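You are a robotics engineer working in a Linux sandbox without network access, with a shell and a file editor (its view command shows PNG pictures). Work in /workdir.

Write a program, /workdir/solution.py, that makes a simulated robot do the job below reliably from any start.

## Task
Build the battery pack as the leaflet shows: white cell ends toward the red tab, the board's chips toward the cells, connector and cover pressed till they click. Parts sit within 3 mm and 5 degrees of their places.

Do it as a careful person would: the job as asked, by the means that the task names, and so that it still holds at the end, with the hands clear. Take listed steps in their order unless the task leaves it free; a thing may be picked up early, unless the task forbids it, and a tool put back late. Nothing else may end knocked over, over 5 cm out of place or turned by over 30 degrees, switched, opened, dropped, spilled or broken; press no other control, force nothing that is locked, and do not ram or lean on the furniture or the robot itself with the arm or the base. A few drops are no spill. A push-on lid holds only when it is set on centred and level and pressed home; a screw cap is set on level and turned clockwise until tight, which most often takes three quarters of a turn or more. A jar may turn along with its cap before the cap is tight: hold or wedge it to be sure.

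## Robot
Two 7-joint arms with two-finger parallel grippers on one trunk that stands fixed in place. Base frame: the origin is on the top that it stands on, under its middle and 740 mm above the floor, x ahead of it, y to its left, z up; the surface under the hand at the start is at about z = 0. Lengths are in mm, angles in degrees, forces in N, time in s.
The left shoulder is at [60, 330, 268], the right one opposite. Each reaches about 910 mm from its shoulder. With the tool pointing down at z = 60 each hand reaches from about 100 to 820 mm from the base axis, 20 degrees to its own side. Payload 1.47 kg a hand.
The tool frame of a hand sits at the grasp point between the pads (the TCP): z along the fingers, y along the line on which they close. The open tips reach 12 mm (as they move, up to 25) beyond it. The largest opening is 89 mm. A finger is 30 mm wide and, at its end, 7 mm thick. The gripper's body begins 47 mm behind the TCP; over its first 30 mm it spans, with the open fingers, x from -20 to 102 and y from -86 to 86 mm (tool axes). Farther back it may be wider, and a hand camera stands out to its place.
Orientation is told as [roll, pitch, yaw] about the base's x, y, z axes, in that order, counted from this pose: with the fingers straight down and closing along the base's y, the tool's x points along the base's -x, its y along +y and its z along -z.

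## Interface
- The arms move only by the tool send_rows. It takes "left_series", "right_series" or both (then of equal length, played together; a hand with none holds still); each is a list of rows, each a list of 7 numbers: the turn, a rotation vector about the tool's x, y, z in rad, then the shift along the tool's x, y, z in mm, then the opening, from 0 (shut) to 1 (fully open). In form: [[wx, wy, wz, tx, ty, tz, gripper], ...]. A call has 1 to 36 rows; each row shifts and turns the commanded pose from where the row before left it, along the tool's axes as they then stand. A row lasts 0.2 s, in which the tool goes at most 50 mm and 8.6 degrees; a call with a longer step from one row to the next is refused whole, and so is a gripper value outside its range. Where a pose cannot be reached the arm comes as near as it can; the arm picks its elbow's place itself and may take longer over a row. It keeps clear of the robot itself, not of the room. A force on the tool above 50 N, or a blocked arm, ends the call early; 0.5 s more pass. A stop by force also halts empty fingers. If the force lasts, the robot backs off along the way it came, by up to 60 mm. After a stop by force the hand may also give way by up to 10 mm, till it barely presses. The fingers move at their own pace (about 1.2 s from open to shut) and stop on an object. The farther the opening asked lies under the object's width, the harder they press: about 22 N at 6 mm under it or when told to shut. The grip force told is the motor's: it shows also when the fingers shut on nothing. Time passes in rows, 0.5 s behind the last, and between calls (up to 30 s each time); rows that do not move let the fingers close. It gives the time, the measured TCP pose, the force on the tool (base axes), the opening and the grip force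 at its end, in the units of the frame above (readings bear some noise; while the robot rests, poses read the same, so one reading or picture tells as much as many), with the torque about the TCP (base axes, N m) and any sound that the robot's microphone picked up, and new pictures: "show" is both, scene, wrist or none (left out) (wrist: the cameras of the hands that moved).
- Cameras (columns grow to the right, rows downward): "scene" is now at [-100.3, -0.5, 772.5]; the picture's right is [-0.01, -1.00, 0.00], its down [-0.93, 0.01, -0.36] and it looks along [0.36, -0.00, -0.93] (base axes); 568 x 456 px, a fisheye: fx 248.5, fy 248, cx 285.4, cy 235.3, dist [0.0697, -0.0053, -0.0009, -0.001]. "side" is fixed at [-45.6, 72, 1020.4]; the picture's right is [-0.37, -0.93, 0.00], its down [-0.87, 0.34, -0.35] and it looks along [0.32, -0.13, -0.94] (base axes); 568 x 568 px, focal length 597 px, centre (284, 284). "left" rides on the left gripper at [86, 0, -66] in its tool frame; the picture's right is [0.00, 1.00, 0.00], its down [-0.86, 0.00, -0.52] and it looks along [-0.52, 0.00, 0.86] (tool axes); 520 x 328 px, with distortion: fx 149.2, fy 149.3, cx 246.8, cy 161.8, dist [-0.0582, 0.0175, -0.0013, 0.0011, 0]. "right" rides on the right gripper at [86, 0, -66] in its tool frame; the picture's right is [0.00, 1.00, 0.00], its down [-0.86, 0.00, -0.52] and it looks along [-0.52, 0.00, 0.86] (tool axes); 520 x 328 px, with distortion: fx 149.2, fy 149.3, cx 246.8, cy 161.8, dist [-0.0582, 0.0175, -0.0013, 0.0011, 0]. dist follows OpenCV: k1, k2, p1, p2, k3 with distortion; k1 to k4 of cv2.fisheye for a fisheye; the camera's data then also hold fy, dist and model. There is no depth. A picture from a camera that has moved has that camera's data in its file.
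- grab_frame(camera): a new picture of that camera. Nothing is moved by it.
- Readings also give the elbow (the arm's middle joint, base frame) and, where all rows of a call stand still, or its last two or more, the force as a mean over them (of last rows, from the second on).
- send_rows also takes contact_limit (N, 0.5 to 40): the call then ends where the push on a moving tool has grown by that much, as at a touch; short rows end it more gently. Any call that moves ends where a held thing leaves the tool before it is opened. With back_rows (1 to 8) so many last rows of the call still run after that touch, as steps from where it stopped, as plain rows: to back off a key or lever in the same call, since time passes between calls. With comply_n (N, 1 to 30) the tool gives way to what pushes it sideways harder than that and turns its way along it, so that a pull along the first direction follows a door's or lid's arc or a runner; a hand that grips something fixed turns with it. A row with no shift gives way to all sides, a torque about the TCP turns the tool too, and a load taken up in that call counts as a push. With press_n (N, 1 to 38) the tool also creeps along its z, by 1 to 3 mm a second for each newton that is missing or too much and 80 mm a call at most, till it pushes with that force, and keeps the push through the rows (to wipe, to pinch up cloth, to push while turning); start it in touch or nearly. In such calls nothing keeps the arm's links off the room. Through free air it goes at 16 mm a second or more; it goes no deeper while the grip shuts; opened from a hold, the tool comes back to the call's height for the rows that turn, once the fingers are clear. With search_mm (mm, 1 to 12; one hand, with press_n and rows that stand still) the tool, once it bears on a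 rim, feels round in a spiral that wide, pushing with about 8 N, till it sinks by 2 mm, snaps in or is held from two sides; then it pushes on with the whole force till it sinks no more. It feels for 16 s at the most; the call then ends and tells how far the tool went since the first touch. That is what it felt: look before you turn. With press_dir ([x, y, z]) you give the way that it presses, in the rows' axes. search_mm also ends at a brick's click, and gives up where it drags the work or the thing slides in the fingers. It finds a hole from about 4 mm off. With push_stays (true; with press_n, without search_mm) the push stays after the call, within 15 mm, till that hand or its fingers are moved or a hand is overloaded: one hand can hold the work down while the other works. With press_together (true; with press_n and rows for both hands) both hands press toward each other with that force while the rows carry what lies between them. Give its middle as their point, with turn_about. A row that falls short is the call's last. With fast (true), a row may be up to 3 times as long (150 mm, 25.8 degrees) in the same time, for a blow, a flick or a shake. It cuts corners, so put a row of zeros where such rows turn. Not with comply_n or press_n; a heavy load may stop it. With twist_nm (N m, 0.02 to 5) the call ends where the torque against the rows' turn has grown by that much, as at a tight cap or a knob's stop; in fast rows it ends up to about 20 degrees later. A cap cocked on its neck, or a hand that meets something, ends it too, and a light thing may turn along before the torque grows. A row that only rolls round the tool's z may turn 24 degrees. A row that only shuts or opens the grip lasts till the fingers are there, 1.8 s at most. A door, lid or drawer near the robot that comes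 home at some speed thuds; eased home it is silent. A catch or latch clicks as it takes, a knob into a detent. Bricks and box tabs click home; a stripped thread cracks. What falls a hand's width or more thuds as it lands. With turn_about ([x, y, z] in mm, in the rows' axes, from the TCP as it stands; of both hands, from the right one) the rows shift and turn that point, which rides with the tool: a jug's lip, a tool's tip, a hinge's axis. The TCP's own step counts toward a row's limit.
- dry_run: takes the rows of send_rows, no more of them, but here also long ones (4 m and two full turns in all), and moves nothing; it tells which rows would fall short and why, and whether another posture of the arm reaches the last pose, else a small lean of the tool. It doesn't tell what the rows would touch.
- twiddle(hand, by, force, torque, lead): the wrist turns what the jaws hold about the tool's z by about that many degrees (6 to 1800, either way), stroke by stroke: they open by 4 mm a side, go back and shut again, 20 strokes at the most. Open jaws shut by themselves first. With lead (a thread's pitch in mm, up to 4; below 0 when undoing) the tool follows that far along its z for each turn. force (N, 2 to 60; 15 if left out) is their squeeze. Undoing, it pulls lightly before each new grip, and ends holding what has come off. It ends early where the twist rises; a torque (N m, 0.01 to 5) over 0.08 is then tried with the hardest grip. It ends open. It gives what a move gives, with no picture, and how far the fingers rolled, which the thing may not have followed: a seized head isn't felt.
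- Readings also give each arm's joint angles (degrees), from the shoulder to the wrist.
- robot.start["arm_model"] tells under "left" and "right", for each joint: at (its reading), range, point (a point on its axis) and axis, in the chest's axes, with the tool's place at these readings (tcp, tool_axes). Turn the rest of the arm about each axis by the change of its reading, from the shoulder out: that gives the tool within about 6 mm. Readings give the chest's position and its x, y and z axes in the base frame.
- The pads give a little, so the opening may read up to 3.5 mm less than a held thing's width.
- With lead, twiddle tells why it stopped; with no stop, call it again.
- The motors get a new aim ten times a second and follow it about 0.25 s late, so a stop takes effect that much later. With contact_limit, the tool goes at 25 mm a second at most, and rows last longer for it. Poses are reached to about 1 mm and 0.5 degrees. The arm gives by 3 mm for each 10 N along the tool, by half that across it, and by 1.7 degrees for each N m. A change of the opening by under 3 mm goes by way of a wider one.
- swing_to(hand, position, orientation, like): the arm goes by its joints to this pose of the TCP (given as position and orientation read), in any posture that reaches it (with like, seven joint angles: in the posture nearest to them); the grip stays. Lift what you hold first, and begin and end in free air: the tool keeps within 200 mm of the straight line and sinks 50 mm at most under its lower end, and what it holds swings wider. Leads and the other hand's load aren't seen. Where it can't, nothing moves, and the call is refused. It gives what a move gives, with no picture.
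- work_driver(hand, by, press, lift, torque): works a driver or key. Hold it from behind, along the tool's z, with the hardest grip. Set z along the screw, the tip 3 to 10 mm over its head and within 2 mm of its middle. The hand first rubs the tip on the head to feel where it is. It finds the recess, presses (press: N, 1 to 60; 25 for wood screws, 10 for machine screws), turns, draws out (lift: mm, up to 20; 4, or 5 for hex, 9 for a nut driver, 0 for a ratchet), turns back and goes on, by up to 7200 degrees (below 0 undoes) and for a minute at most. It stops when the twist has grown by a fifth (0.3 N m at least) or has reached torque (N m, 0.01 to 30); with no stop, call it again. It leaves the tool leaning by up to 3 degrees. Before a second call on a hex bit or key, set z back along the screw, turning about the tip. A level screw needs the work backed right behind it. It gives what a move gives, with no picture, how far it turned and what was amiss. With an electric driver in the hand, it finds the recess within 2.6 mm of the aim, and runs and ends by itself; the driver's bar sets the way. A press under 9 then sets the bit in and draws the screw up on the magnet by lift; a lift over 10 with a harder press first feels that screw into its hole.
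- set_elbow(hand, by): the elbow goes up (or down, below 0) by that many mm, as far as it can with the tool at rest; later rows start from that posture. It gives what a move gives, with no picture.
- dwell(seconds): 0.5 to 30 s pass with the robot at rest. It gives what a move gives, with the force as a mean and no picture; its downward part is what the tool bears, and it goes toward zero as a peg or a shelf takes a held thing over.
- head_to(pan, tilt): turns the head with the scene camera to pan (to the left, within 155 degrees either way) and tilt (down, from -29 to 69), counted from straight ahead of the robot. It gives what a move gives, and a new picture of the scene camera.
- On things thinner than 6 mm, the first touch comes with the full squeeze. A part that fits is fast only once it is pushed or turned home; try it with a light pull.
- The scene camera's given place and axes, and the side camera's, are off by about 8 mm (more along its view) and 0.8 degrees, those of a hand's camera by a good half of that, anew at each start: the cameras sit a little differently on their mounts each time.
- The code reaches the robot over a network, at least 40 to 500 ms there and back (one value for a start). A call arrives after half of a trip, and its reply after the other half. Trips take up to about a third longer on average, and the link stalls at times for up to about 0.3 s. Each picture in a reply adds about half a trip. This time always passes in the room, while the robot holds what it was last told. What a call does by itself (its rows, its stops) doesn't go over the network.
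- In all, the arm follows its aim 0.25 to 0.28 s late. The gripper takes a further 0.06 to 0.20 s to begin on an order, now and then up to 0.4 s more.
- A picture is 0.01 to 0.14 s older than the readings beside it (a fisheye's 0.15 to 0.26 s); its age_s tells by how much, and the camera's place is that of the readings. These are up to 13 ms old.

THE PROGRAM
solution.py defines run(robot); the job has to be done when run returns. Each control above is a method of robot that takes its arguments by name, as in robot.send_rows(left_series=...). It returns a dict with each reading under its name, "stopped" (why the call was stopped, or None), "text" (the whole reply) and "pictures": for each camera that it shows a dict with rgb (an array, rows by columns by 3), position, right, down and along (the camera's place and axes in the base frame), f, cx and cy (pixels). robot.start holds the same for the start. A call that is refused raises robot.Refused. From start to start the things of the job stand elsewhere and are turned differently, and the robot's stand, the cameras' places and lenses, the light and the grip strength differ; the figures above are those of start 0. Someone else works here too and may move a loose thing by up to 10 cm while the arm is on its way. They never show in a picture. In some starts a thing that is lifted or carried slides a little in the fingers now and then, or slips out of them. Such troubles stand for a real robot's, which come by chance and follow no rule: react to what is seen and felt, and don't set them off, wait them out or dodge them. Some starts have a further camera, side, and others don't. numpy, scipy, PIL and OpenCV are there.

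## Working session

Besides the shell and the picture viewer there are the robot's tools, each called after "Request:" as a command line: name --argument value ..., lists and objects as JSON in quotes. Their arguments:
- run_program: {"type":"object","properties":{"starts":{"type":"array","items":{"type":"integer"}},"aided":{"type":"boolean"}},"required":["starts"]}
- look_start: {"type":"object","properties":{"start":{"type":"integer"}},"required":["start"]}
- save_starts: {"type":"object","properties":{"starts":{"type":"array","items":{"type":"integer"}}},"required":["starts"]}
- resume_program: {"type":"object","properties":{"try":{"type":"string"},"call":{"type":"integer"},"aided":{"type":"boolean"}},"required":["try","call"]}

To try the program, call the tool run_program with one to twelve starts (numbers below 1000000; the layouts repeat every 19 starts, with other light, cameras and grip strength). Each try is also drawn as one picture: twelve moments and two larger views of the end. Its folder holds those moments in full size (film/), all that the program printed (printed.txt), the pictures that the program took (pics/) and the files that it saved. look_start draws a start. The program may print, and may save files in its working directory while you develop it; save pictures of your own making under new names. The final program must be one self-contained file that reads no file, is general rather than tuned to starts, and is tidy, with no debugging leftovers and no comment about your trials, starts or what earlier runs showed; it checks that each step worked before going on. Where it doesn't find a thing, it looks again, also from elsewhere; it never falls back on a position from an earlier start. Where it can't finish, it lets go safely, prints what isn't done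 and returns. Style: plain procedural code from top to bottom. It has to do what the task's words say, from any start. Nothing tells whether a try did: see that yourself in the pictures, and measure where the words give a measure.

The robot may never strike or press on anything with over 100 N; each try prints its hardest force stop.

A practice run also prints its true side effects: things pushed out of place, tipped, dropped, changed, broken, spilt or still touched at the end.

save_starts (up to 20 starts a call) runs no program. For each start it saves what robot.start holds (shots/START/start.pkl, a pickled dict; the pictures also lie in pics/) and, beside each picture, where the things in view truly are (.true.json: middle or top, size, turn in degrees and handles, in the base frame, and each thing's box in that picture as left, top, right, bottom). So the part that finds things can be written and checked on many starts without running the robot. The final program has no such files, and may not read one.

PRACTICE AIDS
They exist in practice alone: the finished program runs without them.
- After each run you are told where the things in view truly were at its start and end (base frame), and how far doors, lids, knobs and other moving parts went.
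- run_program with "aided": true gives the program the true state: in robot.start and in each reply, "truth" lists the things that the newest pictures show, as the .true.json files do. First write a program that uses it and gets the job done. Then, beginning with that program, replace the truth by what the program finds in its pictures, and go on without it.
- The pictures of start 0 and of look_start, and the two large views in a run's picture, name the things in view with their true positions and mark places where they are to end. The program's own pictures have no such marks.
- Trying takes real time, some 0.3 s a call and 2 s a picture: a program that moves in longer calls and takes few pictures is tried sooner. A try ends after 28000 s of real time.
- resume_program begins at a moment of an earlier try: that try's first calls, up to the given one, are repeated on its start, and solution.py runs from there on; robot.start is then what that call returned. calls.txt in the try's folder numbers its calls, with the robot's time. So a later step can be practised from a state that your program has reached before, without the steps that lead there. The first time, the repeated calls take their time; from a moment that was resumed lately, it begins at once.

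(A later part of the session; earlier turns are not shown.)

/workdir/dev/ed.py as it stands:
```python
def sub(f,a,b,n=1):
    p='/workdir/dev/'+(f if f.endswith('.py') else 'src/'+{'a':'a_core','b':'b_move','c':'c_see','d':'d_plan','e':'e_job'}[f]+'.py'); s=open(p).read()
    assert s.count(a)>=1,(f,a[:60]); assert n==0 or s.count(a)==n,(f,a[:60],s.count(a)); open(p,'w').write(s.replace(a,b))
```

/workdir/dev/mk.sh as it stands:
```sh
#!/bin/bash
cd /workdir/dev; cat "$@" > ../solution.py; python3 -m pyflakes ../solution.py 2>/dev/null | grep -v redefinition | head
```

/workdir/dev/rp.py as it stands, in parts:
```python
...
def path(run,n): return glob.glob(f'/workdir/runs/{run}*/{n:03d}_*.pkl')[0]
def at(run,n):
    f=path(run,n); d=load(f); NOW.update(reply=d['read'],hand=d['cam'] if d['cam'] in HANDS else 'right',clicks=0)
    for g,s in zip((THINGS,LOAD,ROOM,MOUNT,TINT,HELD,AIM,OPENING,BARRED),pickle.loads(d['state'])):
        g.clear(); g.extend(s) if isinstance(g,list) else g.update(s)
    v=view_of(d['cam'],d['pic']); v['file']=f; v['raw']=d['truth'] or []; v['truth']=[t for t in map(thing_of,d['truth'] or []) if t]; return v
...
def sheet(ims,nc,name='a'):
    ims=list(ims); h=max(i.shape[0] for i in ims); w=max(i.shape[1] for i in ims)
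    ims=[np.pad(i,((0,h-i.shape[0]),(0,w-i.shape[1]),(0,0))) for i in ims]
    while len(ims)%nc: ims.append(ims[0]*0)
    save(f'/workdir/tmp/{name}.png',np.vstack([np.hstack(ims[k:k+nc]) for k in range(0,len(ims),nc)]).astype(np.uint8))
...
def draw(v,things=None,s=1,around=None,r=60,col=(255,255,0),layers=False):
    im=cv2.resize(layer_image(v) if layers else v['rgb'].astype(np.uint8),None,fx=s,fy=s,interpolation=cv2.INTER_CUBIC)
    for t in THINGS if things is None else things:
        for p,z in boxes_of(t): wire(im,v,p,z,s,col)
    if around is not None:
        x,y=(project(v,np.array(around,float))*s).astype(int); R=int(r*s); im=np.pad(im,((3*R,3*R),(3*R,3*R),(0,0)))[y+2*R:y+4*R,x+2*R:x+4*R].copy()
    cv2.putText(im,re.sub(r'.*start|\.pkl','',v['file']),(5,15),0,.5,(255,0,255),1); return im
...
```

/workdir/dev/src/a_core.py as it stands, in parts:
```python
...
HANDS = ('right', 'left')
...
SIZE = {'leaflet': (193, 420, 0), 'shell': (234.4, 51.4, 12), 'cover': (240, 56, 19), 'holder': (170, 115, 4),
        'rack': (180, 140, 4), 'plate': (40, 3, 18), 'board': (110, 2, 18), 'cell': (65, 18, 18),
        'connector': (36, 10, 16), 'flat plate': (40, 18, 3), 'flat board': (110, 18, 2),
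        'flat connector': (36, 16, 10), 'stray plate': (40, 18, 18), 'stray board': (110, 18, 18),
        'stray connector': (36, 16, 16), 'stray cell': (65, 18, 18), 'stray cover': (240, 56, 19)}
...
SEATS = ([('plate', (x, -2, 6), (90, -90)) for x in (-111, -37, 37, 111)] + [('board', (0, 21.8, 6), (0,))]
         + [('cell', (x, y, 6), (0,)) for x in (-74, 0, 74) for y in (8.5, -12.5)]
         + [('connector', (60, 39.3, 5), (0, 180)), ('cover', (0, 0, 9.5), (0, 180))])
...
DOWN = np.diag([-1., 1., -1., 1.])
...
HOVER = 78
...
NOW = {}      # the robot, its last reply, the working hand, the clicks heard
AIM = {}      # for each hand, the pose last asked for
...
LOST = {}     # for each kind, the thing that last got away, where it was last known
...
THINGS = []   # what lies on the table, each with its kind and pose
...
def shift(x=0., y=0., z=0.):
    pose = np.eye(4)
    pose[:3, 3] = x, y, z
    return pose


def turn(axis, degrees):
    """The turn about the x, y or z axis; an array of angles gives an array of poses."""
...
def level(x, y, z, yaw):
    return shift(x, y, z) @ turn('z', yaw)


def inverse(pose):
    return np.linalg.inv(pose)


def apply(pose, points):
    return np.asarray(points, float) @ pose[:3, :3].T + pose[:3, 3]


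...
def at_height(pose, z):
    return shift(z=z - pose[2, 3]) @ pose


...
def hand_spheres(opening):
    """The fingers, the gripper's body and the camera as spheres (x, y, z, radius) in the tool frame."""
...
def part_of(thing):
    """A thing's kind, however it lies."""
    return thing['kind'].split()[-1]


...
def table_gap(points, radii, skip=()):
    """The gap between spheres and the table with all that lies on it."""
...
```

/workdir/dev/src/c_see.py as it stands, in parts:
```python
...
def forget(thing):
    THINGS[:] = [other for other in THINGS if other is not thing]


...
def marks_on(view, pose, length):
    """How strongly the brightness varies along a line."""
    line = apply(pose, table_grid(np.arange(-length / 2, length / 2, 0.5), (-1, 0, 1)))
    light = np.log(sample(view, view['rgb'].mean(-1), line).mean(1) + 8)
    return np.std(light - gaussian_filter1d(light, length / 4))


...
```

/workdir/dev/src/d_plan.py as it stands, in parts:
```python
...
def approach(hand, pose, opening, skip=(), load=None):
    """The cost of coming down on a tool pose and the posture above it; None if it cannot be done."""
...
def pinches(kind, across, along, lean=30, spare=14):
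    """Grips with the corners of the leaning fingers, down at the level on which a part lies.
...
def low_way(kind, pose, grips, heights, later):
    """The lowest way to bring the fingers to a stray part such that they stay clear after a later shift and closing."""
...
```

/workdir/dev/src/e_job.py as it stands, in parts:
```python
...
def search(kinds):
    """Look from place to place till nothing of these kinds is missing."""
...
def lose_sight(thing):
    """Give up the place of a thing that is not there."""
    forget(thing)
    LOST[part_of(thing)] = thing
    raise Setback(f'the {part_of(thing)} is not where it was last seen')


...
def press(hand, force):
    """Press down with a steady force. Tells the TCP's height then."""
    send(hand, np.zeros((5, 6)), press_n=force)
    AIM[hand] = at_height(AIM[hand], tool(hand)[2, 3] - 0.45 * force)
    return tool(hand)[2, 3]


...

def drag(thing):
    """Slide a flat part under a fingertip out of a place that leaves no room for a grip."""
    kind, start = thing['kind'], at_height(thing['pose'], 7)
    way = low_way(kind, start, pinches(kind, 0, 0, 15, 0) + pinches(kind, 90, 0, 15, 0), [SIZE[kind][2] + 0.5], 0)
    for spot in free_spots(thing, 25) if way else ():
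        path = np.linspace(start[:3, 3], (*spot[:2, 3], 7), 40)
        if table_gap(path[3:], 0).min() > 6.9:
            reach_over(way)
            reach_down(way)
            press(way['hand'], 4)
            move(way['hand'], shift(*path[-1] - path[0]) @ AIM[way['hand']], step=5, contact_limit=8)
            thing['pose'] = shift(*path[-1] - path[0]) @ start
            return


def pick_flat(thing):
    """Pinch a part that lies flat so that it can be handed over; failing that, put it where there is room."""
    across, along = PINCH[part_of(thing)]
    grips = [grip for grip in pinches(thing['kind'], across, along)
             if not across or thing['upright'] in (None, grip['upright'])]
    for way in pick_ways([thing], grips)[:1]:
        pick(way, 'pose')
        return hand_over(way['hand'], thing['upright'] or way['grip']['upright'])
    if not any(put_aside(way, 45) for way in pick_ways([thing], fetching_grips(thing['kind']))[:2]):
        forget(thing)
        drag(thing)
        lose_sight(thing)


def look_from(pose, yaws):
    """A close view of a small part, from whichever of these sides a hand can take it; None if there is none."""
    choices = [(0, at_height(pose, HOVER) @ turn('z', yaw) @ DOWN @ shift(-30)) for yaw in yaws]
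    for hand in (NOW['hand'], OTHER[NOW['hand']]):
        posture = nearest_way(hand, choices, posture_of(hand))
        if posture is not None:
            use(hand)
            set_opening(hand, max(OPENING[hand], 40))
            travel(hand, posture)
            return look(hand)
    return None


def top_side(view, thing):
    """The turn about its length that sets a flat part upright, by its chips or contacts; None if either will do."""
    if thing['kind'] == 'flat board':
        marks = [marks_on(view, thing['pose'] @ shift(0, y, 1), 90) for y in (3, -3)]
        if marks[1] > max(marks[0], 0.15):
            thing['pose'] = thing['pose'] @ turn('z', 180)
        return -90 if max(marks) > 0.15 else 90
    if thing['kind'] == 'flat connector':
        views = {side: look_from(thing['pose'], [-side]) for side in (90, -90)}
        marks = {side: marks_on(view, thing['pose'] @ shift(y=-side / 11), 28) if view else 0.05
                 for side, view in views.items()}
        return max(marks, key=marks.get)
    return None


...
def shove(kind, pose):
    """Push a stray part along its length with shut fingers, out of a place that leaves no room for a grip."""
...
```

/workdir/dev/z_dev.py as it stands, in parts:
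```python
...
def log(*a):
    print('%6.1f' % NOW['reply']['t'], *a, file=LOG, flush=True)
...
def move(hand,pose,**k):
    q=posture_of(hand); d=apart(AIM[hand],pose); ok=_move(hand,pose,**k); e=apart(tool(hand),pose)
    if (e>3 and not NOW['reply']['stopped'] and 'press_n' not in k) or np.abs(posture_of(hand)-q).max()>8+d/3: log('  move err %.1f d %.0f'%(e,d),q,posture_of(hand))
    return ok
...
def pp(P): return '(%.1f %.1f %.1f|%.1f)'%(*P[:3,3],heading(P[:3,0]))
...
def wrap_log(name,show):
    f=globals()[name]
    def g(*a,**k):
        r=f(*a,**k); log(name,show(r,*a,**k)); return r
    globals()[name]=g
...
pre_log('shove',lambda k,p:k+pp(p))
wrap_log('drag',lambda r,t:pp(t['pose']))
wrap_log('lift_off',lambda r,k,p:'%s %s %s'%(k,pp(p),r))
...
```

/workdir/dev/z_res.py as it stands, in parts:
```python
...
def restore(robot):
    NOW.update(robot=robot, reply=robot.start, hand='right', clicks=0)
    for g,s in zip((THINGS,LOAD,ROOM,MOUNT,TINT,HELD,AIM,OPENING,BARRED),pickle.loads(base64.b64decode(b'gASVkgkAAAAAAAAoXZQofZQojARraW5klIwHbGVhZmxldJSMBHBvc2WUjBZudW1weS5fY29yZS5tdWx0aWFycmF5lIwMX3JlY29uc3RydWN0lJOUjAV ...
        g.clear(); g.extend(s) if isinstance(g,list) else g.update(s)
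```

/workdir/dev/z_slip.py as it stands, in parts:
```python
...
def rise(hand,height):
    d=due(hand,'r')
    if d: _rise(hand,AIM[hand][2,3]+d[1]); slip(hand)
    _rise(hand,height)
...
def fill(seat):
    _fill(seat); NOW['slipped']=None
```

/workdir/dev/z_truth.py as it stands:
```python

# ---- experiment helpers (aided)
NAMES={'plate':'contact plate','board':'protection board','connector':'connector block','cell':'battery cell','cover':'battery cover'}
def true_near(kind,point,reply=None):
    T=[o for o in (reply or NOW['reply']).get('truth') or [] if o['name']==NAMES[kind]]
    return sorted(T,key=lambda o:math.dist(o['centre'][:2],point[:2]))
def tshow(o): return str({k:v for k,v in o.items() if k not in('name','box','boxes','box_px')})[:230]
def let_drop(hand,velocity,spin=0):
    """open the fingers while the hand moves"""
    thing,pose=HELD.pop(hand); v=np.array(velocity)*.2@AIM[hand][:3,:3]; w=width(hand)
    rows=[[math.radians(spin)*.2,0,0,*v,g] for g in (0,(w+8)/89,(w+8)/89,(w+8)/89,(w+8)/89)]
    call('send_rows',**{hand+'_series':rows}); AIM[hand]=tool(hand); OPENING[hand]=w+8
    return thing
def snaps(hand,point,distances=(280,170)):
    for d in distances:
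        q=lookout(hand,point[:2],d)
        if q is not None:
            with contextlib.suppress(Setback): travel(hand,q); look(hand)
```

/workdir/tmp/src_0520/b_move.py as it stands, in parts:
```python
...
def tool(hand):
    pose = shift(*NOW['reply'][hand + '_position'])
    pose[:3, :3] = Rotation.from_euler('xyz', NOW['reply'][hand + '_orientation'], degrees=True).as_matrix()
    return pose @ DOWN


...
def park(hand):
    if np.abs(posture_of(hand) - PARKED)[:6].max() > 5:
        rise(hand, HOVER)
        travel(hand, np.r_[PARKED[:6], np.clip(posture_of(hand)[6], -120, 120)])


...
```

```bash
cd /workdir/dev; export OMP_NUM_THREADS=1; cat > t20.py <<'E'
from rp import *
ims=[]
for n in (3,4,5,93,94,95):
    v=at('033_start111',n)
    ims.append(draw(v,[],s=5,around=(409,-17,5),r=40))
sheet(ims,3)
E
python3 t20.py; ls ../runs/033_start111 | grep -v pkl; grep -h "marks_on" ../runs/03[0-2]*/log.txt ../runs/02*/log.txt | awk '{printf "%s ", $NF}'
```

```text
calls.txt
film
film.png
log.txt
pics
printed.txt
solution.py
0.004 0.009 0.002 0.011 0.002 0.008 0.003 0.011 0.003 0.008 0.002 0.008 0.002 0.006 0.002 0.008 0.003 0.011 0.002 0.007 0.003 0.014 0.004 0.007 0.003 0.009 0.003 0.009 0.002 0.010 0.002 0.008 0.002 0.012 0.003 0.008 0.003 0.008 0.047 0.051 0.044 0.026 0.046 0.026 0.044 0.027 0.046 0.028 0.044 0.027 0.046 0.027 0.044 0.027 0.043 0.028 0.044 0.025 0.047 0.034 0.049 0.043 0.036 0.019 0.028 0.014 0.028 0.015 
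```

View /workdir/tmp/a.png

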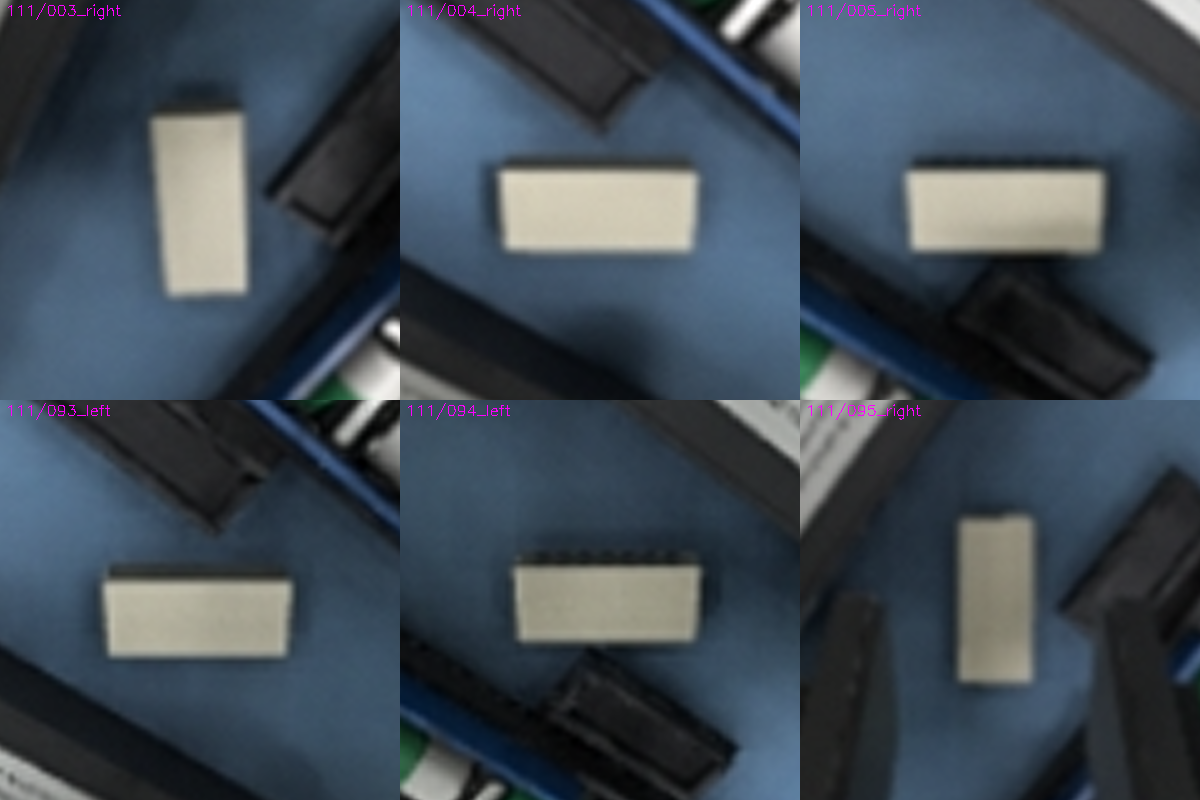

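```bash
cd /workdir/dev; export OMP_NUM_THREADS=1; grep -l "flat connector" ../runs/*/log.txt; cat > t20.py <<'E'
from rp import *
import subprocess
for f in sorted(glob.glob('/workdir/runs/0[23]*/log.txt')):
    run=f.split('/')[3]; L=open(f).read().split('\n'); last=0; k=0
    for l in L:
        m=re.search(r'fit #(\d+)',l)
        if m: last=int(m[1])
        m=re.search(r"inspect connector.*\[\('flat connector', '\((\S+) (\S+) \S+\|(\S+)\)', (\S+)\)",l)
        if m and k<4:
            k+=1; P=level(float(m[1]),float(m[2]),5,float(m[3])); out=[]
            for n in (last+1,last+2):
                try: v=at(run,n)
                except Exception as e: continue
                e=apply(inverse(P),v['pose'][:3,3]); s=np.sign(e[1])
                out.append((e.round().tolist(),[round(float(marks_on(v,P@shift(y=s*8.2,z=z),28)),3) for z in (-2,0,2)]))
            print(run,last,m[4],out)
E
python3 t20.py
```

```text
../runs/027_start106/log.txt
../runs/032_start110/log.txt
../runs/032_start111/log.txt
../runs/033_start111/log.txt
032_start111 86 -90 [([-1.0, 57.0, 134.0], [0.01, 0.009, 0.007]), ([-1.0, -58.0, 134.0], [0.017, 0.019, 0.02])]
032_start111 90 -90 [([1.0, 57.0, 134.0], [0.009, 0.007, 0.009]), ([0.0, -58.0, 133.0], [0.022, 0.018, 0.011])]
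032_start111 94 -90 [([1.0, 57.0, 134.0], [0.011, 0.01, 0.01]), ([0.0, -57.0, 133.0], [0.021, 0.019, 0.013])]
032_start111 98 -90 [([1.0, 57.0, 134.0], [0.018, 0.019, 0.021]), ([0.0, -58.0, 134.0], [0.023, 0.017, 0.01])]
033_start111 3 -90 [([0.0, 57.0, 134.0], [0.011, 0.006, 0.004]), ([-0.0, -57.0, 133.0], [0.02, 0.02, 0.016])]
033_start111 14 -90 [([-0.0, 62.0, 139.0], [0.018, 0.017, 0.01]), ([-1.0, -62.0, 139.0], [0.04, 0.046, 0.041])]
033_start111 27 -90 [([-0.0, 61.0, 140.0], [0.016, 0.016, 0.009]), ([-1.0, -61.0, 139.0], [0.032, 0.038, 0.034])]
033_start111 40 -90 [([1.0, 62.0, 139.0], [0.017, 0.016, 0.013]), ([-0.0, -62.0, 138.0], [0.034, 0.035, 0.025])]
```

```bash
cd /workdir/dev; cat > e1.py <<'E'
from ed import sub
sub('e','''            press(way['hand'], 4)
            move(way['hand'], shift(*path[-1] - path[0]) @ AIM[way['hand']], step=5, contact_limit=8)
''','''            press(way['hand'], 3)
            move(way['hand'], shift(*path[-1] - path[0]) @ AIM[way['hand']], step=5, press_n=3)
''')
sub('e','''def look_from(pose, yaws):
    """A close view of a small part, from whichever of these sides a hand can take it; None if there is none."""
    choices = [(0, at_height(pose, HOVER) @ turn('z', yaw) @ DOWN @ shift(-30)) for yaw in yaws]
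''','''def look_from(pose, yaws, leans=(0,)):
    """A close view of a small part, from whichever of these sides a hand can take it; None if there is none."""
    choices = [(4 * rank, at_height(pose, HOVER) @ turn('z', yaw) @ shift(30) @ turn('y', -lean) @ DOWN)
               for yaw in yaws for rank, lean in enumerate(leans)]
''')
sub('e','''look_from(thing['pose'], [-side])''','''look_from(thing['pose'], [side], (30, 15, 0))''')
sub('z_dev.py','''wrap_log('drag',lambda r,t:pp(t['pose']))''','''wrap_log('drag',lambda r,t:pp(t['pose'])+str(NOW['reply']['stopped'])+str(NOW['reply'][NOW['hand']+'_wrist_force'])+pp(tool(NOW['hand'])))''')
E
python3 e1.py; cat > ex15.py <<'E'

SEED=2; JOLT=1; SPIN=2
PLAN={}
def run(robot):
    restore(robot); LOST['connector']={'kind':'connector','pose':level(410,-18,5,123)}; NOW['slipped']='connector'
    for attempt in range(4):
        try:
            for h in HANDS: rise(h,HOVER)
            fill(SEATS[11]); break
        except Setback: pass
        except Failure as f: log('FAILURE',f); break
    for h in HANDS: rise(h,HOVER); park(h)
E
./mk.sh src/*.py z_dev.py z_res.py z_truth.py ex15.py z_slip.py
```

```text
(no output)
```

Request:
resume_program --try "032_start111" --call 381 --aided true

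```text
start 111: the program ran to its end; ended at 1262 s after 300 calls; force stops 0; side effects: bp connector is still touched; picture: runs/034_start111/film.png
truly, at the start (base frame, mm): battery shell middle [364.0, 10.0, 6.0], turned -96.0 degrees; battery cell middle [205.0, 106.0, 9.0], turned -11.0 degrees; battery cell middle [289.0, 436.0, 9.0], turned 116.0 degrees; battery cell middle [212.0, 231.0, 9.0], turned -94.0 degrees; battery cell middle [169.0, -16.0, 9.0], turned 76.0 degrees; battery cell middle [485.0, 235.0, 9.0], turned -92.0 degrees; battery cell middle [440.0, 382.0, 9.0], turned 46.0 degrees; contact plate middle [366.0, -185.0, 13.0], turned -94.0 degrees; contact plate middle [363.0, -225.0, 13.0], turned -94.0 degrees; contact plate middle [361.0, -265.0, 13.0], turned -94.0 degrees; contact plate middle [358.0, -305.0, 13.0], turned -94.0 degrees; protection board middle [427.0, -250.0, 13.0], turned -94.0 degrees; connector block middle [236.0, -347.0, 8.0], turned -117.0 degrees; battery cover middle [472.0, -3.0, 10.0], turned -91.0 degrees; ribbed cell holder middle [370.0, 252.0, 4.0], turned -90.0 degrees; leaflet middle [629.0, -8.0, 133.0], turned -90.0 degrees
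truly, at the end (base frame, mm): battery shell middle [361.0, 11.0, 6.0], turned -93.0 degrees; battery cell middle [364.0, 93.0, 12.0], turned -93.0 degrees; battery cell middle [356.0, -55.0, 12.0], turned -93.0 degrees; battery cell middle [341.0, 94.0, 12.0], turned -93.0 degrees; battery cell middle [359.0, 19.0, 12.0], turned -93.0 degrees; battery cell middle [217.0, -145.0, 9.0], turned -42.0 degrees; battery cell middle [338.0, 21.0, 12.0], turned -93.0 degrees; contact plate middle [354.0, 131.0, 12.0], turned 86.0 degrees; contact plate middle [351.0, 57.0, 12.0], turned 87.0 degrees; contact plate middle [346.0, -17.0, 12.0], turned 87.0 degrees; contact plate middle [342.0, -91.0, 12.0], turned 87.0 degrees; protection board middle [372.0, 19.0, 12.0], turned -93.0 degrees; connector block middle [355.0, -331.0, 476.0], turned -134.0 degrees; battery cover middle [483.0, -1.0, 10.0], turned -96.0 degrees
```

```bash
cd /workdir/dev; grep -v "fit #\|swing off" ../runs/034_start111/log.txt | cut -c1-170 | head -60
```

```text
 671.9     TRUE #1 connector [409.0, -17.0, 5.0] yaw -58.0 tilt 90 [0.0, 10.0]
 671.9 retrieve connector (410.0 -18.0 5.0|123.0)
 674.9 strays #2 (406.8 -18.0 5.0|120.0) (349.7 -10.3 17.0|180.0) (357.4 63.0 17.0|180.0)
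 689.8 marks_on 0.228
 689.8 marks_on 0.013
 689.8 inspect connector (406.8 -18.0 5.0|120.0) -> [('flat connector', '(409.5 -17.3 5.0|122.5)', 90)]
 700.4 reach_down flat connector (409.5 -17.3 15.5|122.5)
 704.6 lower z 37.3 of 37.5 False
 706.4 press 3 N -> z 37.2 F [-0.7, -1.1, 3.9] M [0.0, -0.03, -0.04]
 713.0 drag (480.0 320.0 7.0|122.5)None[-1.1, -5.5, 6.6](469.3 235.3 27.2|-57.1)
 713.0 SETBACK the connector is not where it was last seen #5
 715.3   move err 41.5 d 39 [ 60.1  79.8  -8.4  20.5  -5.2  86.1 116.4] [ 60.1  79.8  -8.3  20.6  -5.2  86.1 116.3]
 715.3 retrieve connector (480.0 320.0 7.0|122.5)
 718.4   move err 7.8 d 30 [ 60.   80.1  -8.6  18.1  -4.9  88.2 115.9] [ 61.3  74.5 -11.6  25.2  -2.3  86.8 115.2]
 725.5     TRUE #6 connector [409.0, -17.0, 5.0] yaw -57.0 tilt 90 [0.0, 10.0]
 725.5 strays #6 (361.8 127.1 17.0|180.0)
 732.8 reach_down stray connector (361.8 127.1 29.5|180.0)
 737.1 lower z 49.3 of 49.6 False
 740.1 SETBACK the connector is not where it was last seen #6
 742.5 lift_off connector (361.8 127.1 17.0|180.0) False
 746.6 strays #7 
 750.4 strays #8 (359.9 127.5 17.0|180.0)
 754.9 reach_down stray connector (359.9 123.5 29.5|180.0)
 759.3 lower z 48.9 of 49.6 False
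 762.2 SETBACK the connector is not where it was last seen #8
 764.6 lift_off connector (359.9 123.5 17.0|180.0) False
 768.7 strays #9 
 773.9 strays #10 (358.0 127.5 17.0|180.0)
 782.1 reach_down stray connector (358.0 127.5 27.0|180.0)
 786.5 lower z 46.7 of 47.1 False
 789.7 SETBACK the connector is not where it was last seen #10
 792.1 lift_off connector (358.0 127.5 17.0|180.0) False
 798.2 strays #11 
 803.5 strays #12 
 808.8 strays #13 (411.2 -26.0 5.0|108.0) (354.6 128.8 17.0|180.0) (502.3 20.6 5.0|84.0)
 824.6 marks_on 0.275
 824.6 marks_on 0.016
 824.6 inspect connector (411.2 -26.0 5.0|108.0) -> [('flat connector', '(409.4 -16.7 5.0|122.8)', 90)]
 831.2 reach_down flat connector (409.4 -16.7 15.5|122.8)
 835.3 lower z 37.4 of 37.5 False
 837.1 press 3 N -> z 37.2 F [-0.6, 0.6, 4.6] M [0.01, -0.05, 0.02]
 845.1 drag (480.0 320.0 7.0|122.8)None[-1.8, -8.8, 10.7](470.4 309.3 27.5|-147.5)
 845.1 SETBACK the connector is not where it was last seen #16
 846.5   move err 6.1 d 12 [   0.8   18.1   -1.5  129.3   12.3   46.  -157.7] [   0.8   16.9   -1.9  129.3   11.4   47.1 -157.1]
 847.9 retrieve connector (480.0 320.0 7.0|122.8)
 850.6     TRUE #17 connector [411.0, -15.0, 5.0] yaw -53.0 tilt 90 [0.0, 10.0]
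 850.6 strays #17 (389.7 383.5 5.0|180.0) (278.4 347.1 5.0|108.0) (288.6 302.6 5.0|108.0)
 857.8 inspect connector (389.7 383.5 5.0|180.0) -> []
 864.4 reach_down stray connector (389.7 383.5 8.0|180.0)
 869.2 lower z 30.7 of 28.1 True
 869.2 SETBACK the fingers did not get down to the connector #18
 871.8 lift_off connector (389.7 383.5 5.0|180.0) False
 879.6 inspect connector (278.4 347.1 5.0|108.0) -> []
 884.3 reach_down stray connector (278.4 347.1 8.0|108.0)
 888.8 lower z 34.0 of 28.1 True
 888.8 SETBACK the fingers did not get down to the connector #19
 891.3 lift_off connector (278.4 347.1 5.0|108.0) False
 894.0 strays #20 (388.8 384.8 5.0|180.0) (279.5 346.3 5.0|108.0) (289.6 299.8 5.0|96.0)
 897.8 inspect connector (388.8 384.8 5.0|180.0) -> []
 903.3 reach_down stray connector (388.8 384.8 8.0|180.0)
```

```bash
cd /workdir/dev; cat > e1.py <<'E'
from ed import sub
s=open('src/e_job.py').read()
a=s.index('def drag(thing):'); b=s.index('def pick_flat(thing):')
open('src/e_job.py','w').write(s[:a]+s[b:])
sub('e','''        forget(thing)
        drag(thing)
''','''        forget(thing)
        shove(part_of(thing), thing['pose'])
''')
s=open('z_dev.py').read().split('\n')
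open('z_dev.py','w').write('\n'.join(l for l in s if "wrap_log('drag'" not in l))
E
python3 e1.py; sed -i 's/range(4)/range(6)/' ex15.py; ./mk.sh src/*.py z_dev.py z_res.py z_truth.py ex15.py z_slip.py
```

```text
(no output)
```

Request:
resume_program --try "032_start111" --call 381 --aided true

```text
start 111: the program ran to its end; ended at 815 s after 73 calls; force stops 0; side effects: none; picture: runs/035_start111/film.png
truly, at the start (base frame, mm): battery shell middle [364.0, 10.0, 6.0], turned -96.0 degrees; battery cell middle [205.0, 106.0, 9.0], turned -11.0 degrees; battery cell middle [289.0, 436.0, 9.0], turned 116.0 degrees; battery cell middle [212.0, 231.0, 9.0], turned -94.0 degrees; battery cell middle [169.0, -16.0, 9.0], turned 76.0 degrees; battery cell middle [485.0, 235.0, 9.0], turned -92.0 degrees; battery cell middle [440.0, 382.0, 9.0], turned 46.0 degrees; contact plate middle [366.0, -185.0, 13.0], turned -94.0 degrees; contact plate middle [363.0, -225.0, 13.0], turned -94.0 degrees; contact plate middle [361.0, -265.0, 13.0], turned -94.0 degrees; contact plate middle [358.0, -305.0, 13.0], turned -94.0 degrees; protection board middle [427.0, -250.0, 13.0], turned -94.0 degrees; connector block middle [236.0, -347.0, 8.0], turned -117.0 degrees; battery cover middle [472.0, -3.0, 10.0], turned -91.0 degrees; ribbed cell holder middle [370.0, 252.0, 4.0], turned -90.0 degrees; leaflet middle [629.0, -8.0, 133.0], turned -90.0 degrees
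truly, at the end (base frame, mm): battery shell middle [366.0, 10.0, 6.0], turned -96.0 degrees; battery cell middle [372.0, 92.0, 12.0], turned -95.0 degrees; battery cell middle [358.0, -56.0, 12.0], turned -96.0 degrees; battery cell middle [350.0, 94.0, 12.0], turned -96.0 degrees; battery cell middle [364.0, 19.0, 12.0], turned -96.0 degrees; battery cell middle [217.0, -145.0, 9.0], turned -42.0 degrees; battery cell middle [342.0, 21.0, 12.0], turned -96.0 degrees; contact plate middle [364.0, 130.0, 12.0], turned 85.0 degrees; contact plate middle [357.0, 56.0, 12.0], turned 85.0 degrees; contact plate middle [350.0, -17.0, 12.0], turned 85.0 degrees; contact plate middle [342.0, -91.0, 12.0], turned 84.0 degrees; protection board middle [377.0, 18.0, 12.0], turned -96.0 degrees; connector block middle [409.0, -17.0, 5.0], turned -58.0 degrees; battery cover middle [472.0, -3.0, 10.0], turned -91.0 degrees
```

```bash
cd /workdir/dev; grep -v "fit #\|swing off" ../runs/035_start111/log.txt | cut -c1-150 | head -40
```

```text
 671.9     TRUE #1 connector [409.0, -17.0, 5.0] yaw -58.0 tilt 90 [0.0, 10.0]
 671.9 retrieve connector (410.0 -18.0 5.0|123.0)
 674.9 strays #2 (406.9 -18.0 5.0|120.0) (347.8 -10.3 17.0|180.0) (355.5 63.0 17.0|180.0)
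 689.6 marks_on 0.219
 689.6 marks_on 0.012
 689.6 inspect connector (406.9 -18.0 5.0|120.0) -> [('flat connector', '(409.4 -17.1 5.0|122.5)', 90)]
 689.6 shove connector(409.4 -17.1 5.0|122.5)
 689.6 SETBACK the connector is not where it was last seen #5
 689.6 retrieve connector (409.4 -17.1 5.0|122.5)
 696.5 strays #6 (406.5 -17.9 5.0|120.0) (350.0 -10.9 17.0|180.0) (230.5 -167.7 5.0|48.0)
 712.4 marks_on 0.237
 712.4 marks_on 0.015
 712.4 inspect connector (406.5 -17.9 5.0|120.0) -> [('flat connector', '(409.0 -18.0 5.0|122.8)', 90)]
 712.4 shove connector(409.0 -18.0 5.0|122.8)
 712.4 SETBACK the connector is not where it was last seen #9
 712.4 retrieve connector (409.0 -18.0 5.0|122.8)
 718.2 strays #10 (409.0 -19.1 5.0|120.0) (349.2 -12.7 17.0|180.0) (356.9 64.5 17.0|168.0)
 732.3 marks_on 0.235
 732.3 marks_on 0.016
 732.3 inspect connector (409.0 -19.1 5.0|120.0) -> [('flat connector', '(409.2 -17.8 5.0|122.5)', 90)]
 732.3 shove connector(409.2 -17.8 5.0|122.5)
 732.3 SETBACK the connector is not where it was last seen #13
 732.3 retrieve connector (409.2 -17.8 5.0|122.5)
 738.5 strays #14 (409.2 -19.0 5.0|120.0) (349.4 -12.6 17.0|180.0) (357.1 64.6 17.0|168.0)
 752.7 marks_on 0.240
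 752.7 marks_on 0.012
 752.7 inspect connector (409.2 -19.0 5.0|120.0) -> [('flat connector', '(409.1 -17.8 5.0|122.4)', 90)]
 752.7 shove connector(409.1 -17.8 5.0|122.4)
 760.9 reach_down stray connector (409.1 -17.8 19.0|122.4)
 765.1 lower z 38.8 of 38.0 False
 770.6 SETBACK the connector is not where it was last seen #17
 770.6 retrieve connector (409.1 -17.8 5.0|122.4)
 773.3 strays #18 (409.1 -18.9 5.0|120.0) (349.3 -12.5 17.0|180.0) (233.1 -170.6 5.0|48.0)
 788.8 marks_on 0.228
 788.8 marks_on 0.014
 788.8 inspect connector (409.1 -18.9 5.0|120.0) -> [('flat connector', '(409.3 -17.9 5.0|122.8)', 90)]
 788.8 shove connector(409.3 -17.9 5.0|122.8)
 788.8 SETBACK the connector is not where it was last seen #21
 788.8 retrieve connector (409.3 -17.9 5.0|122.8)
 794.7 strays #22 (409.3 -19.1 5.0|120.0) (349.5 -12.7 17.0|180.0) (233.3 -170.8 5.0|48.0)
```

```bash
cd /workdir/dev; export OMP_NUM_THREADS=1; cat > t20.py <<'E'
from rp import *
v=at('035_start111',5)
print([(t['kind'],pp(t['pose'])) for t in THINGS])
pose=level(409.4,-17.1,5,122.5); kind='connector'; stray='stray connector'
for along in (27,22):
  for lean in (-15,-30):
    for g in pinches(stray,0,along,lean,0):
        P=at_height(pose,0.8+8)@g['pose']; s=hand_spheres(0); ahead=pose[:3,0]*np.sign((pose-P)[:3,3]@pose[:3,0])
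        print(along,lean,g['upright'],[round(table_gap(apply(P,s[:,:3])+d*ahead,s[:,3]).min(),1) for d in (0,10,20,30,42)],[approach(h,P,0) is not None for h in HANDS])
E
python3 t20.py
```

```text
[('leaflet', '(536.0 -8.5 0.0|0.2)'), ('shell', '(355.4 19.1 6.0|-95.3)'), ('cover', '(472.1 -2.5 9.5|89.1)'), ('holder', '(386.7 -245.5 2.0|-93.9)'), ('rack', '(369.6 251.6 2.0|90.3)')]
27 -15 0 [np.float64(-4.4), np.float64(-1.4), np.float64(0.6), np.float64(0.6), np.float64(0.6)] [False, False]
27 -15 0 [np.float64(-4.4), np.float64(-1.4), np.float64(0.6), np.float64(0.6), np.float64(0.6)] [False, False]
27 -15 -180 [np.float64(-1.4), np.float64(0.6), np.float64(0.6), np.float64(0.6), np.float64(0.6)] [False, False]
27 -15 -180 [np.float64(-1.4), np.float64(0.6), np.float64(0.6), np.float64(0.6), np.float64(0.6)] [False, False]
27 -30 0 [np.float64(-2.3), np.float64(0.8), np.float64(0.8), np.float64(0.8), np.float64(0.8)] [False, False]
27 -30 0 [np.float64(-2.3), np.float64(0.8), np.float64(0.8), np.float64(0.8), np.float64(0.8)] [False, False]
27 -30 -180 [np.float64(0.3), np.float64(0.8), np.float64(0.8), np.float64(0.8), np.float64(0.8)] [True, True]
27 -30 -180 [np.float64(0.3), np.float64(0.8), np.float64(0.8), np.float64(0.8), np.float64(0.8)] [True, True]
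22 -15 0 [np.float64(-4.4), np.float64(0.6), np.float64(0.6), np.float64(0.6), np.float64(0.6)] [False, False]
22 -15 0 [np.float64(-4.4), np.float64(0.6), np.float64(0.6), np.float64(0.6), np.float64(0.6)] [False, False]
22 -15 -180 [np.float64(0.6), np.float64(0.6), np.float64(0.6), np.float64(0.6), np.float64(0.6)] [True, True]
22 -15 -180 [np.float64(0.6), np.float64(0.6), np.float64(0.6), np.float64(0.6), np.float64(0.6)] [True, True]
22 -30 0 [np.float64(0.4), np.float64(0.8), np.float64(0.8), np.float64(0.8), np.float64(0.8)] [True, True]
22 -30 0 [np.float64(0.4), np.float64(0.8), np.float64(0.8), np.float64(0.8), np.float64(0.8)] [True, True]
22 -30 -180 [np.float64(0.8), np.float64(0.8), np.float64(0.8), np.float64(0.8), np.float64(0.8)] [True, True]
22 -30 -180 [np.float64(0.8), np.float64(0.8), np.float64(0.8), np.float64(0.8), np.float64(0.8)] [True, True]
```

```bash
cd /workdir/dev; cat > e1.py <<'E'
from ed import sub
sub('e','''    way = low_way(stray, pose, pinches(stray, 0, SIZE[kind][0] / 2 + 9, -15, 0), (0.8, 4.8, 8, 11), 42)
''','''    grips = [grip for lean in (-15, -30) for grip in pinches(stray, 0, SIZE[kind][0] / 2 + 9, lean, 0)]
    way = low_way(stray, pose, grips, (0.8, 4.8, 8, 11), 42)
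''')
E
python3 e1.py; ./mk.sh src/*.py z_dev.py z_res.py z_truth.py ex15.py z_slip.py
```

```text
(no output)
```

Request:
resume_program --try "032_start111" --call 381 --aided true

```text
start 111: the program ran to its end; ended at 940 s after 148 calls; force stops 0; side effects: none; picture: runs/036_start111/film.png
truly, at the start (base frame, mm): battery shell middle [364.0, 10.0, 6.0], turned -96.0 degrees; battery cell middle [205.0, 106.0, 9.0], turned -11.0 degrees; battery cell middle [289.0, 436.0, 9.0], turned 116.0 degrees; battery cell middle [212.0, 231.0, 9.0], turned -94.0 degrees; battery cell middle [169.0, -16.0, 9.0], turned 76.0 degrees; battery cell middle [485.0, 235.0, 9.0], turned -92.0 degrees; battery cell middle [440.0, 382.0, 9.0], turned 46.0 degrees; contact plate middle [366.0, -185.0, 13.0], turned -94.0 degrees; contact plate middle [363.0, -225.0, 13.0], turned -94.0 degrees; contact plate middle [361.0, -265.0, 13.0], turned -94.0 degrees; contact plate middle [358.0, -305.0, 13.0], turned -94.0 degrees; protection board middle [427.0, -250.0, 13.0], turned -94.0 degrees; connector block middle [236.0, -347.0, 8.0], turned -117.0 degrees; battery cover middle [472.0, -3.0, 10.0], turned -91.0 degrees; ribbed cell holder middle [370.0, 252.0, 4.0], turned -90.0 degrees; leaflet middle [629.0, -8.0, 133.0], turned -90.0 degrees
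truly, at the end (base frame, mm): battery shell middle [366.0, 10.0, 6.0], turned -96.0 degrees; battery cell middle [372.0, 92.0, 12.0], turned -95.0 degrees; battery cell middle [358.0, -56.0, 12.0], turned -96.0 degrees; battery cell middle [350.0, 94.0, 12.0], turned -96.0 degrees; battery cell middle [364.0, 19.0, 12.0], turned -96.0 degrees; battery cell middle [217.0, -145.0, 9.0], turned -42.0 degrees; battery cell middle [342.0, 21.0, 12.0], turned -96.0 degrees; contact plate middle [364.0, 130.0, 12.0], turned 85.0 degrees; contact plate middle [357.0, 56.0, 12.0], turned 85.0 degrees; contact plate middle [350.0, -17.0, 12.0], turned 85.0 degrees; contact plate middle [343.0, -91.0, 12.0], turned 84.0 degrees; protection board middle [377.0, 18.0, 12.0], turned -96.0 degrees; connector block middle [389.0, -44.0, 11.0], turned 85.0 degrees; battery cover middle [472.0, -3.0, 10.0], turned -91.0 degrees
```

```bash
cd /workdir/dev; grep -v "fit #\|swing off" ../runs/036_start111/log.txt | cut -c1-150 | head -40
```

```text
 671.9     TRUE #1 connector [409.0, -17.0, 5.0] yaw -58.0 tilt 90 [0.0, 10.0]
 671.9 retrieve connector (410.0 -18.0 5.0|123.0)
 674.9 strays #2 (406.9 -18.0 5.0|120.0) (349.7 -10.3 17.0|180.0) (355.5 63.1 17.0|180.0)
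 689.6 marks_on 0.229
 689.6 marks_on 0.010
 689.6 inspect connector (406.9 -18.0 5.0|120.0) -> [('flat connector', '(409.1 -16.9 5.0|122.3)', 90)]
 689.6 shove connector(409.1 -16.9 5.0|122.3)
 696.8 reach_down stray connector (409.1 -16.9 8.8|122.3)
 701.1 lower z 28.5 of 28.9 False
 705.3 SETBACK the connector is not where it was last seen #5
 705.3 retrieve connector (409.1 -16.9 5.0|122.3)
 708.2     TRUE #6 connector [406.0, -11.0, 5.0] yaw -58.0 tilt 90 [0.0, 10.0]
 708.2 strays #6 (405.0 -12.0 5.0|120.0) (349.3 -11.6 17.0|180.0) (233.0 -169.8 5.0|48.0)
 723.7 marks_on 0.235
 723.7 marks_on 0.015
 723.7 inspect connector (405.0 -12.0 5.0|120.0) -> [('flat connector', '(405.6 -11.5 5.0|122.4)', 90)]
 723.7 shove connector(405.6 -11.5 5.0|122.4)
 730.7 reach_down stray connector (405.6 -11.5 8.8|122.4)
 735.2 lower z 28.6 of 28.9 False
 739.5 SETBACK the connector is not where it was last seen #9
 739.5 retrieve connector (405.6 -11.5 5.0|122.4)
 742.5     TRUE #10 connector [401.0, -5.0, 5.0] yaw -58.0 tilt 90 [0.0, 10.0]
 742.5 strays #10 (401.5 -6.5 5.0|120.0) (349.6 -12.0 17.0|180.0) (233.6 -170.5 5.0|48.0)
 759.2 marks_on 0.234
 759.2 marks_on 0.014
 759.2 inspect connector (401.5 -6.5 5.0|120.0) -> [('flat connector', '(401.2 -5.0 5.0|122.4)', 90)]
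 759.2 shove connector(401.2 -5.0 5.0|122.4)
 766.7 reach_down stray connector (401.2 -5.0 8.8|122.4)
 771.8 lower z 29.7 of 28.9 False
 775.9 SETBACK the connector is not where it was last seen #13
 775.9 retrieve connector (401.2 -5.0 5.0|122.4)
 778.8     TRUE #14 connector [398.0, 0.0, 5.0] yaw -57.0 tilt 90 [0.0, 10.0]
 778.8 strays #14 (399.1 -2.1 5.0|120.0) (349.1 -13.3 17.0|180.0) (233.2 -170.1 5.0|48.0)
 794.8 marks_on 0.252
 794.8 marks_on 0.059
 794.8 inspect connector (399.1 -2.1 5.0|120.0) -> [('flat connector', '(398.4 -0.1 5.0|123.2)', 90)]
 794.8 shove connector(398.4 -0.1 5.0|123.2)
 800.8 reach_down stray connector (398.4 -0.1 8.8|123.2)
 805.1 lower z 28.1 of 27.8 False
 810.7 SETBACK the connector is not where it was last seen #17
```

```bash
cd /workdir/dev; cat > e1.py <<'E'
from ed import sub
sub('e','''step=4, contact_limit=5)''','''step=4, contact_limit=12)''')
E
python3 e1.py; cp -r src ../tmp/src_0640; ./mk.sh src/*.py z_dev.py; python3 -c "import ast;ast.parse(open('../solution.py').read())"; cat chk.py
```

```text
"""judge the tries of a run from the logs (the tool's reply holds the true end state)"""
import sys,glob,re
for f in sorted(glob.glob(f'/workdir/runs/{sys.argv[1]}*/log.txt'),key=lambda f:int(re.search(r'start(\d+)',f)[1])):
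    s=int(re.search(r'start(\d+)',f)[1]); L=open(f).read()
    print(f'{s}(L{s%19}) done {len(re.findall("fill DONE",L))} setbacks {L.count("SETBACK")} t {L.strip().splitlines()[-1].split()[0]}',open(f.replace('log.txt','printed.txt')).read()[-100:].strip(),end=' | ')
print()
```

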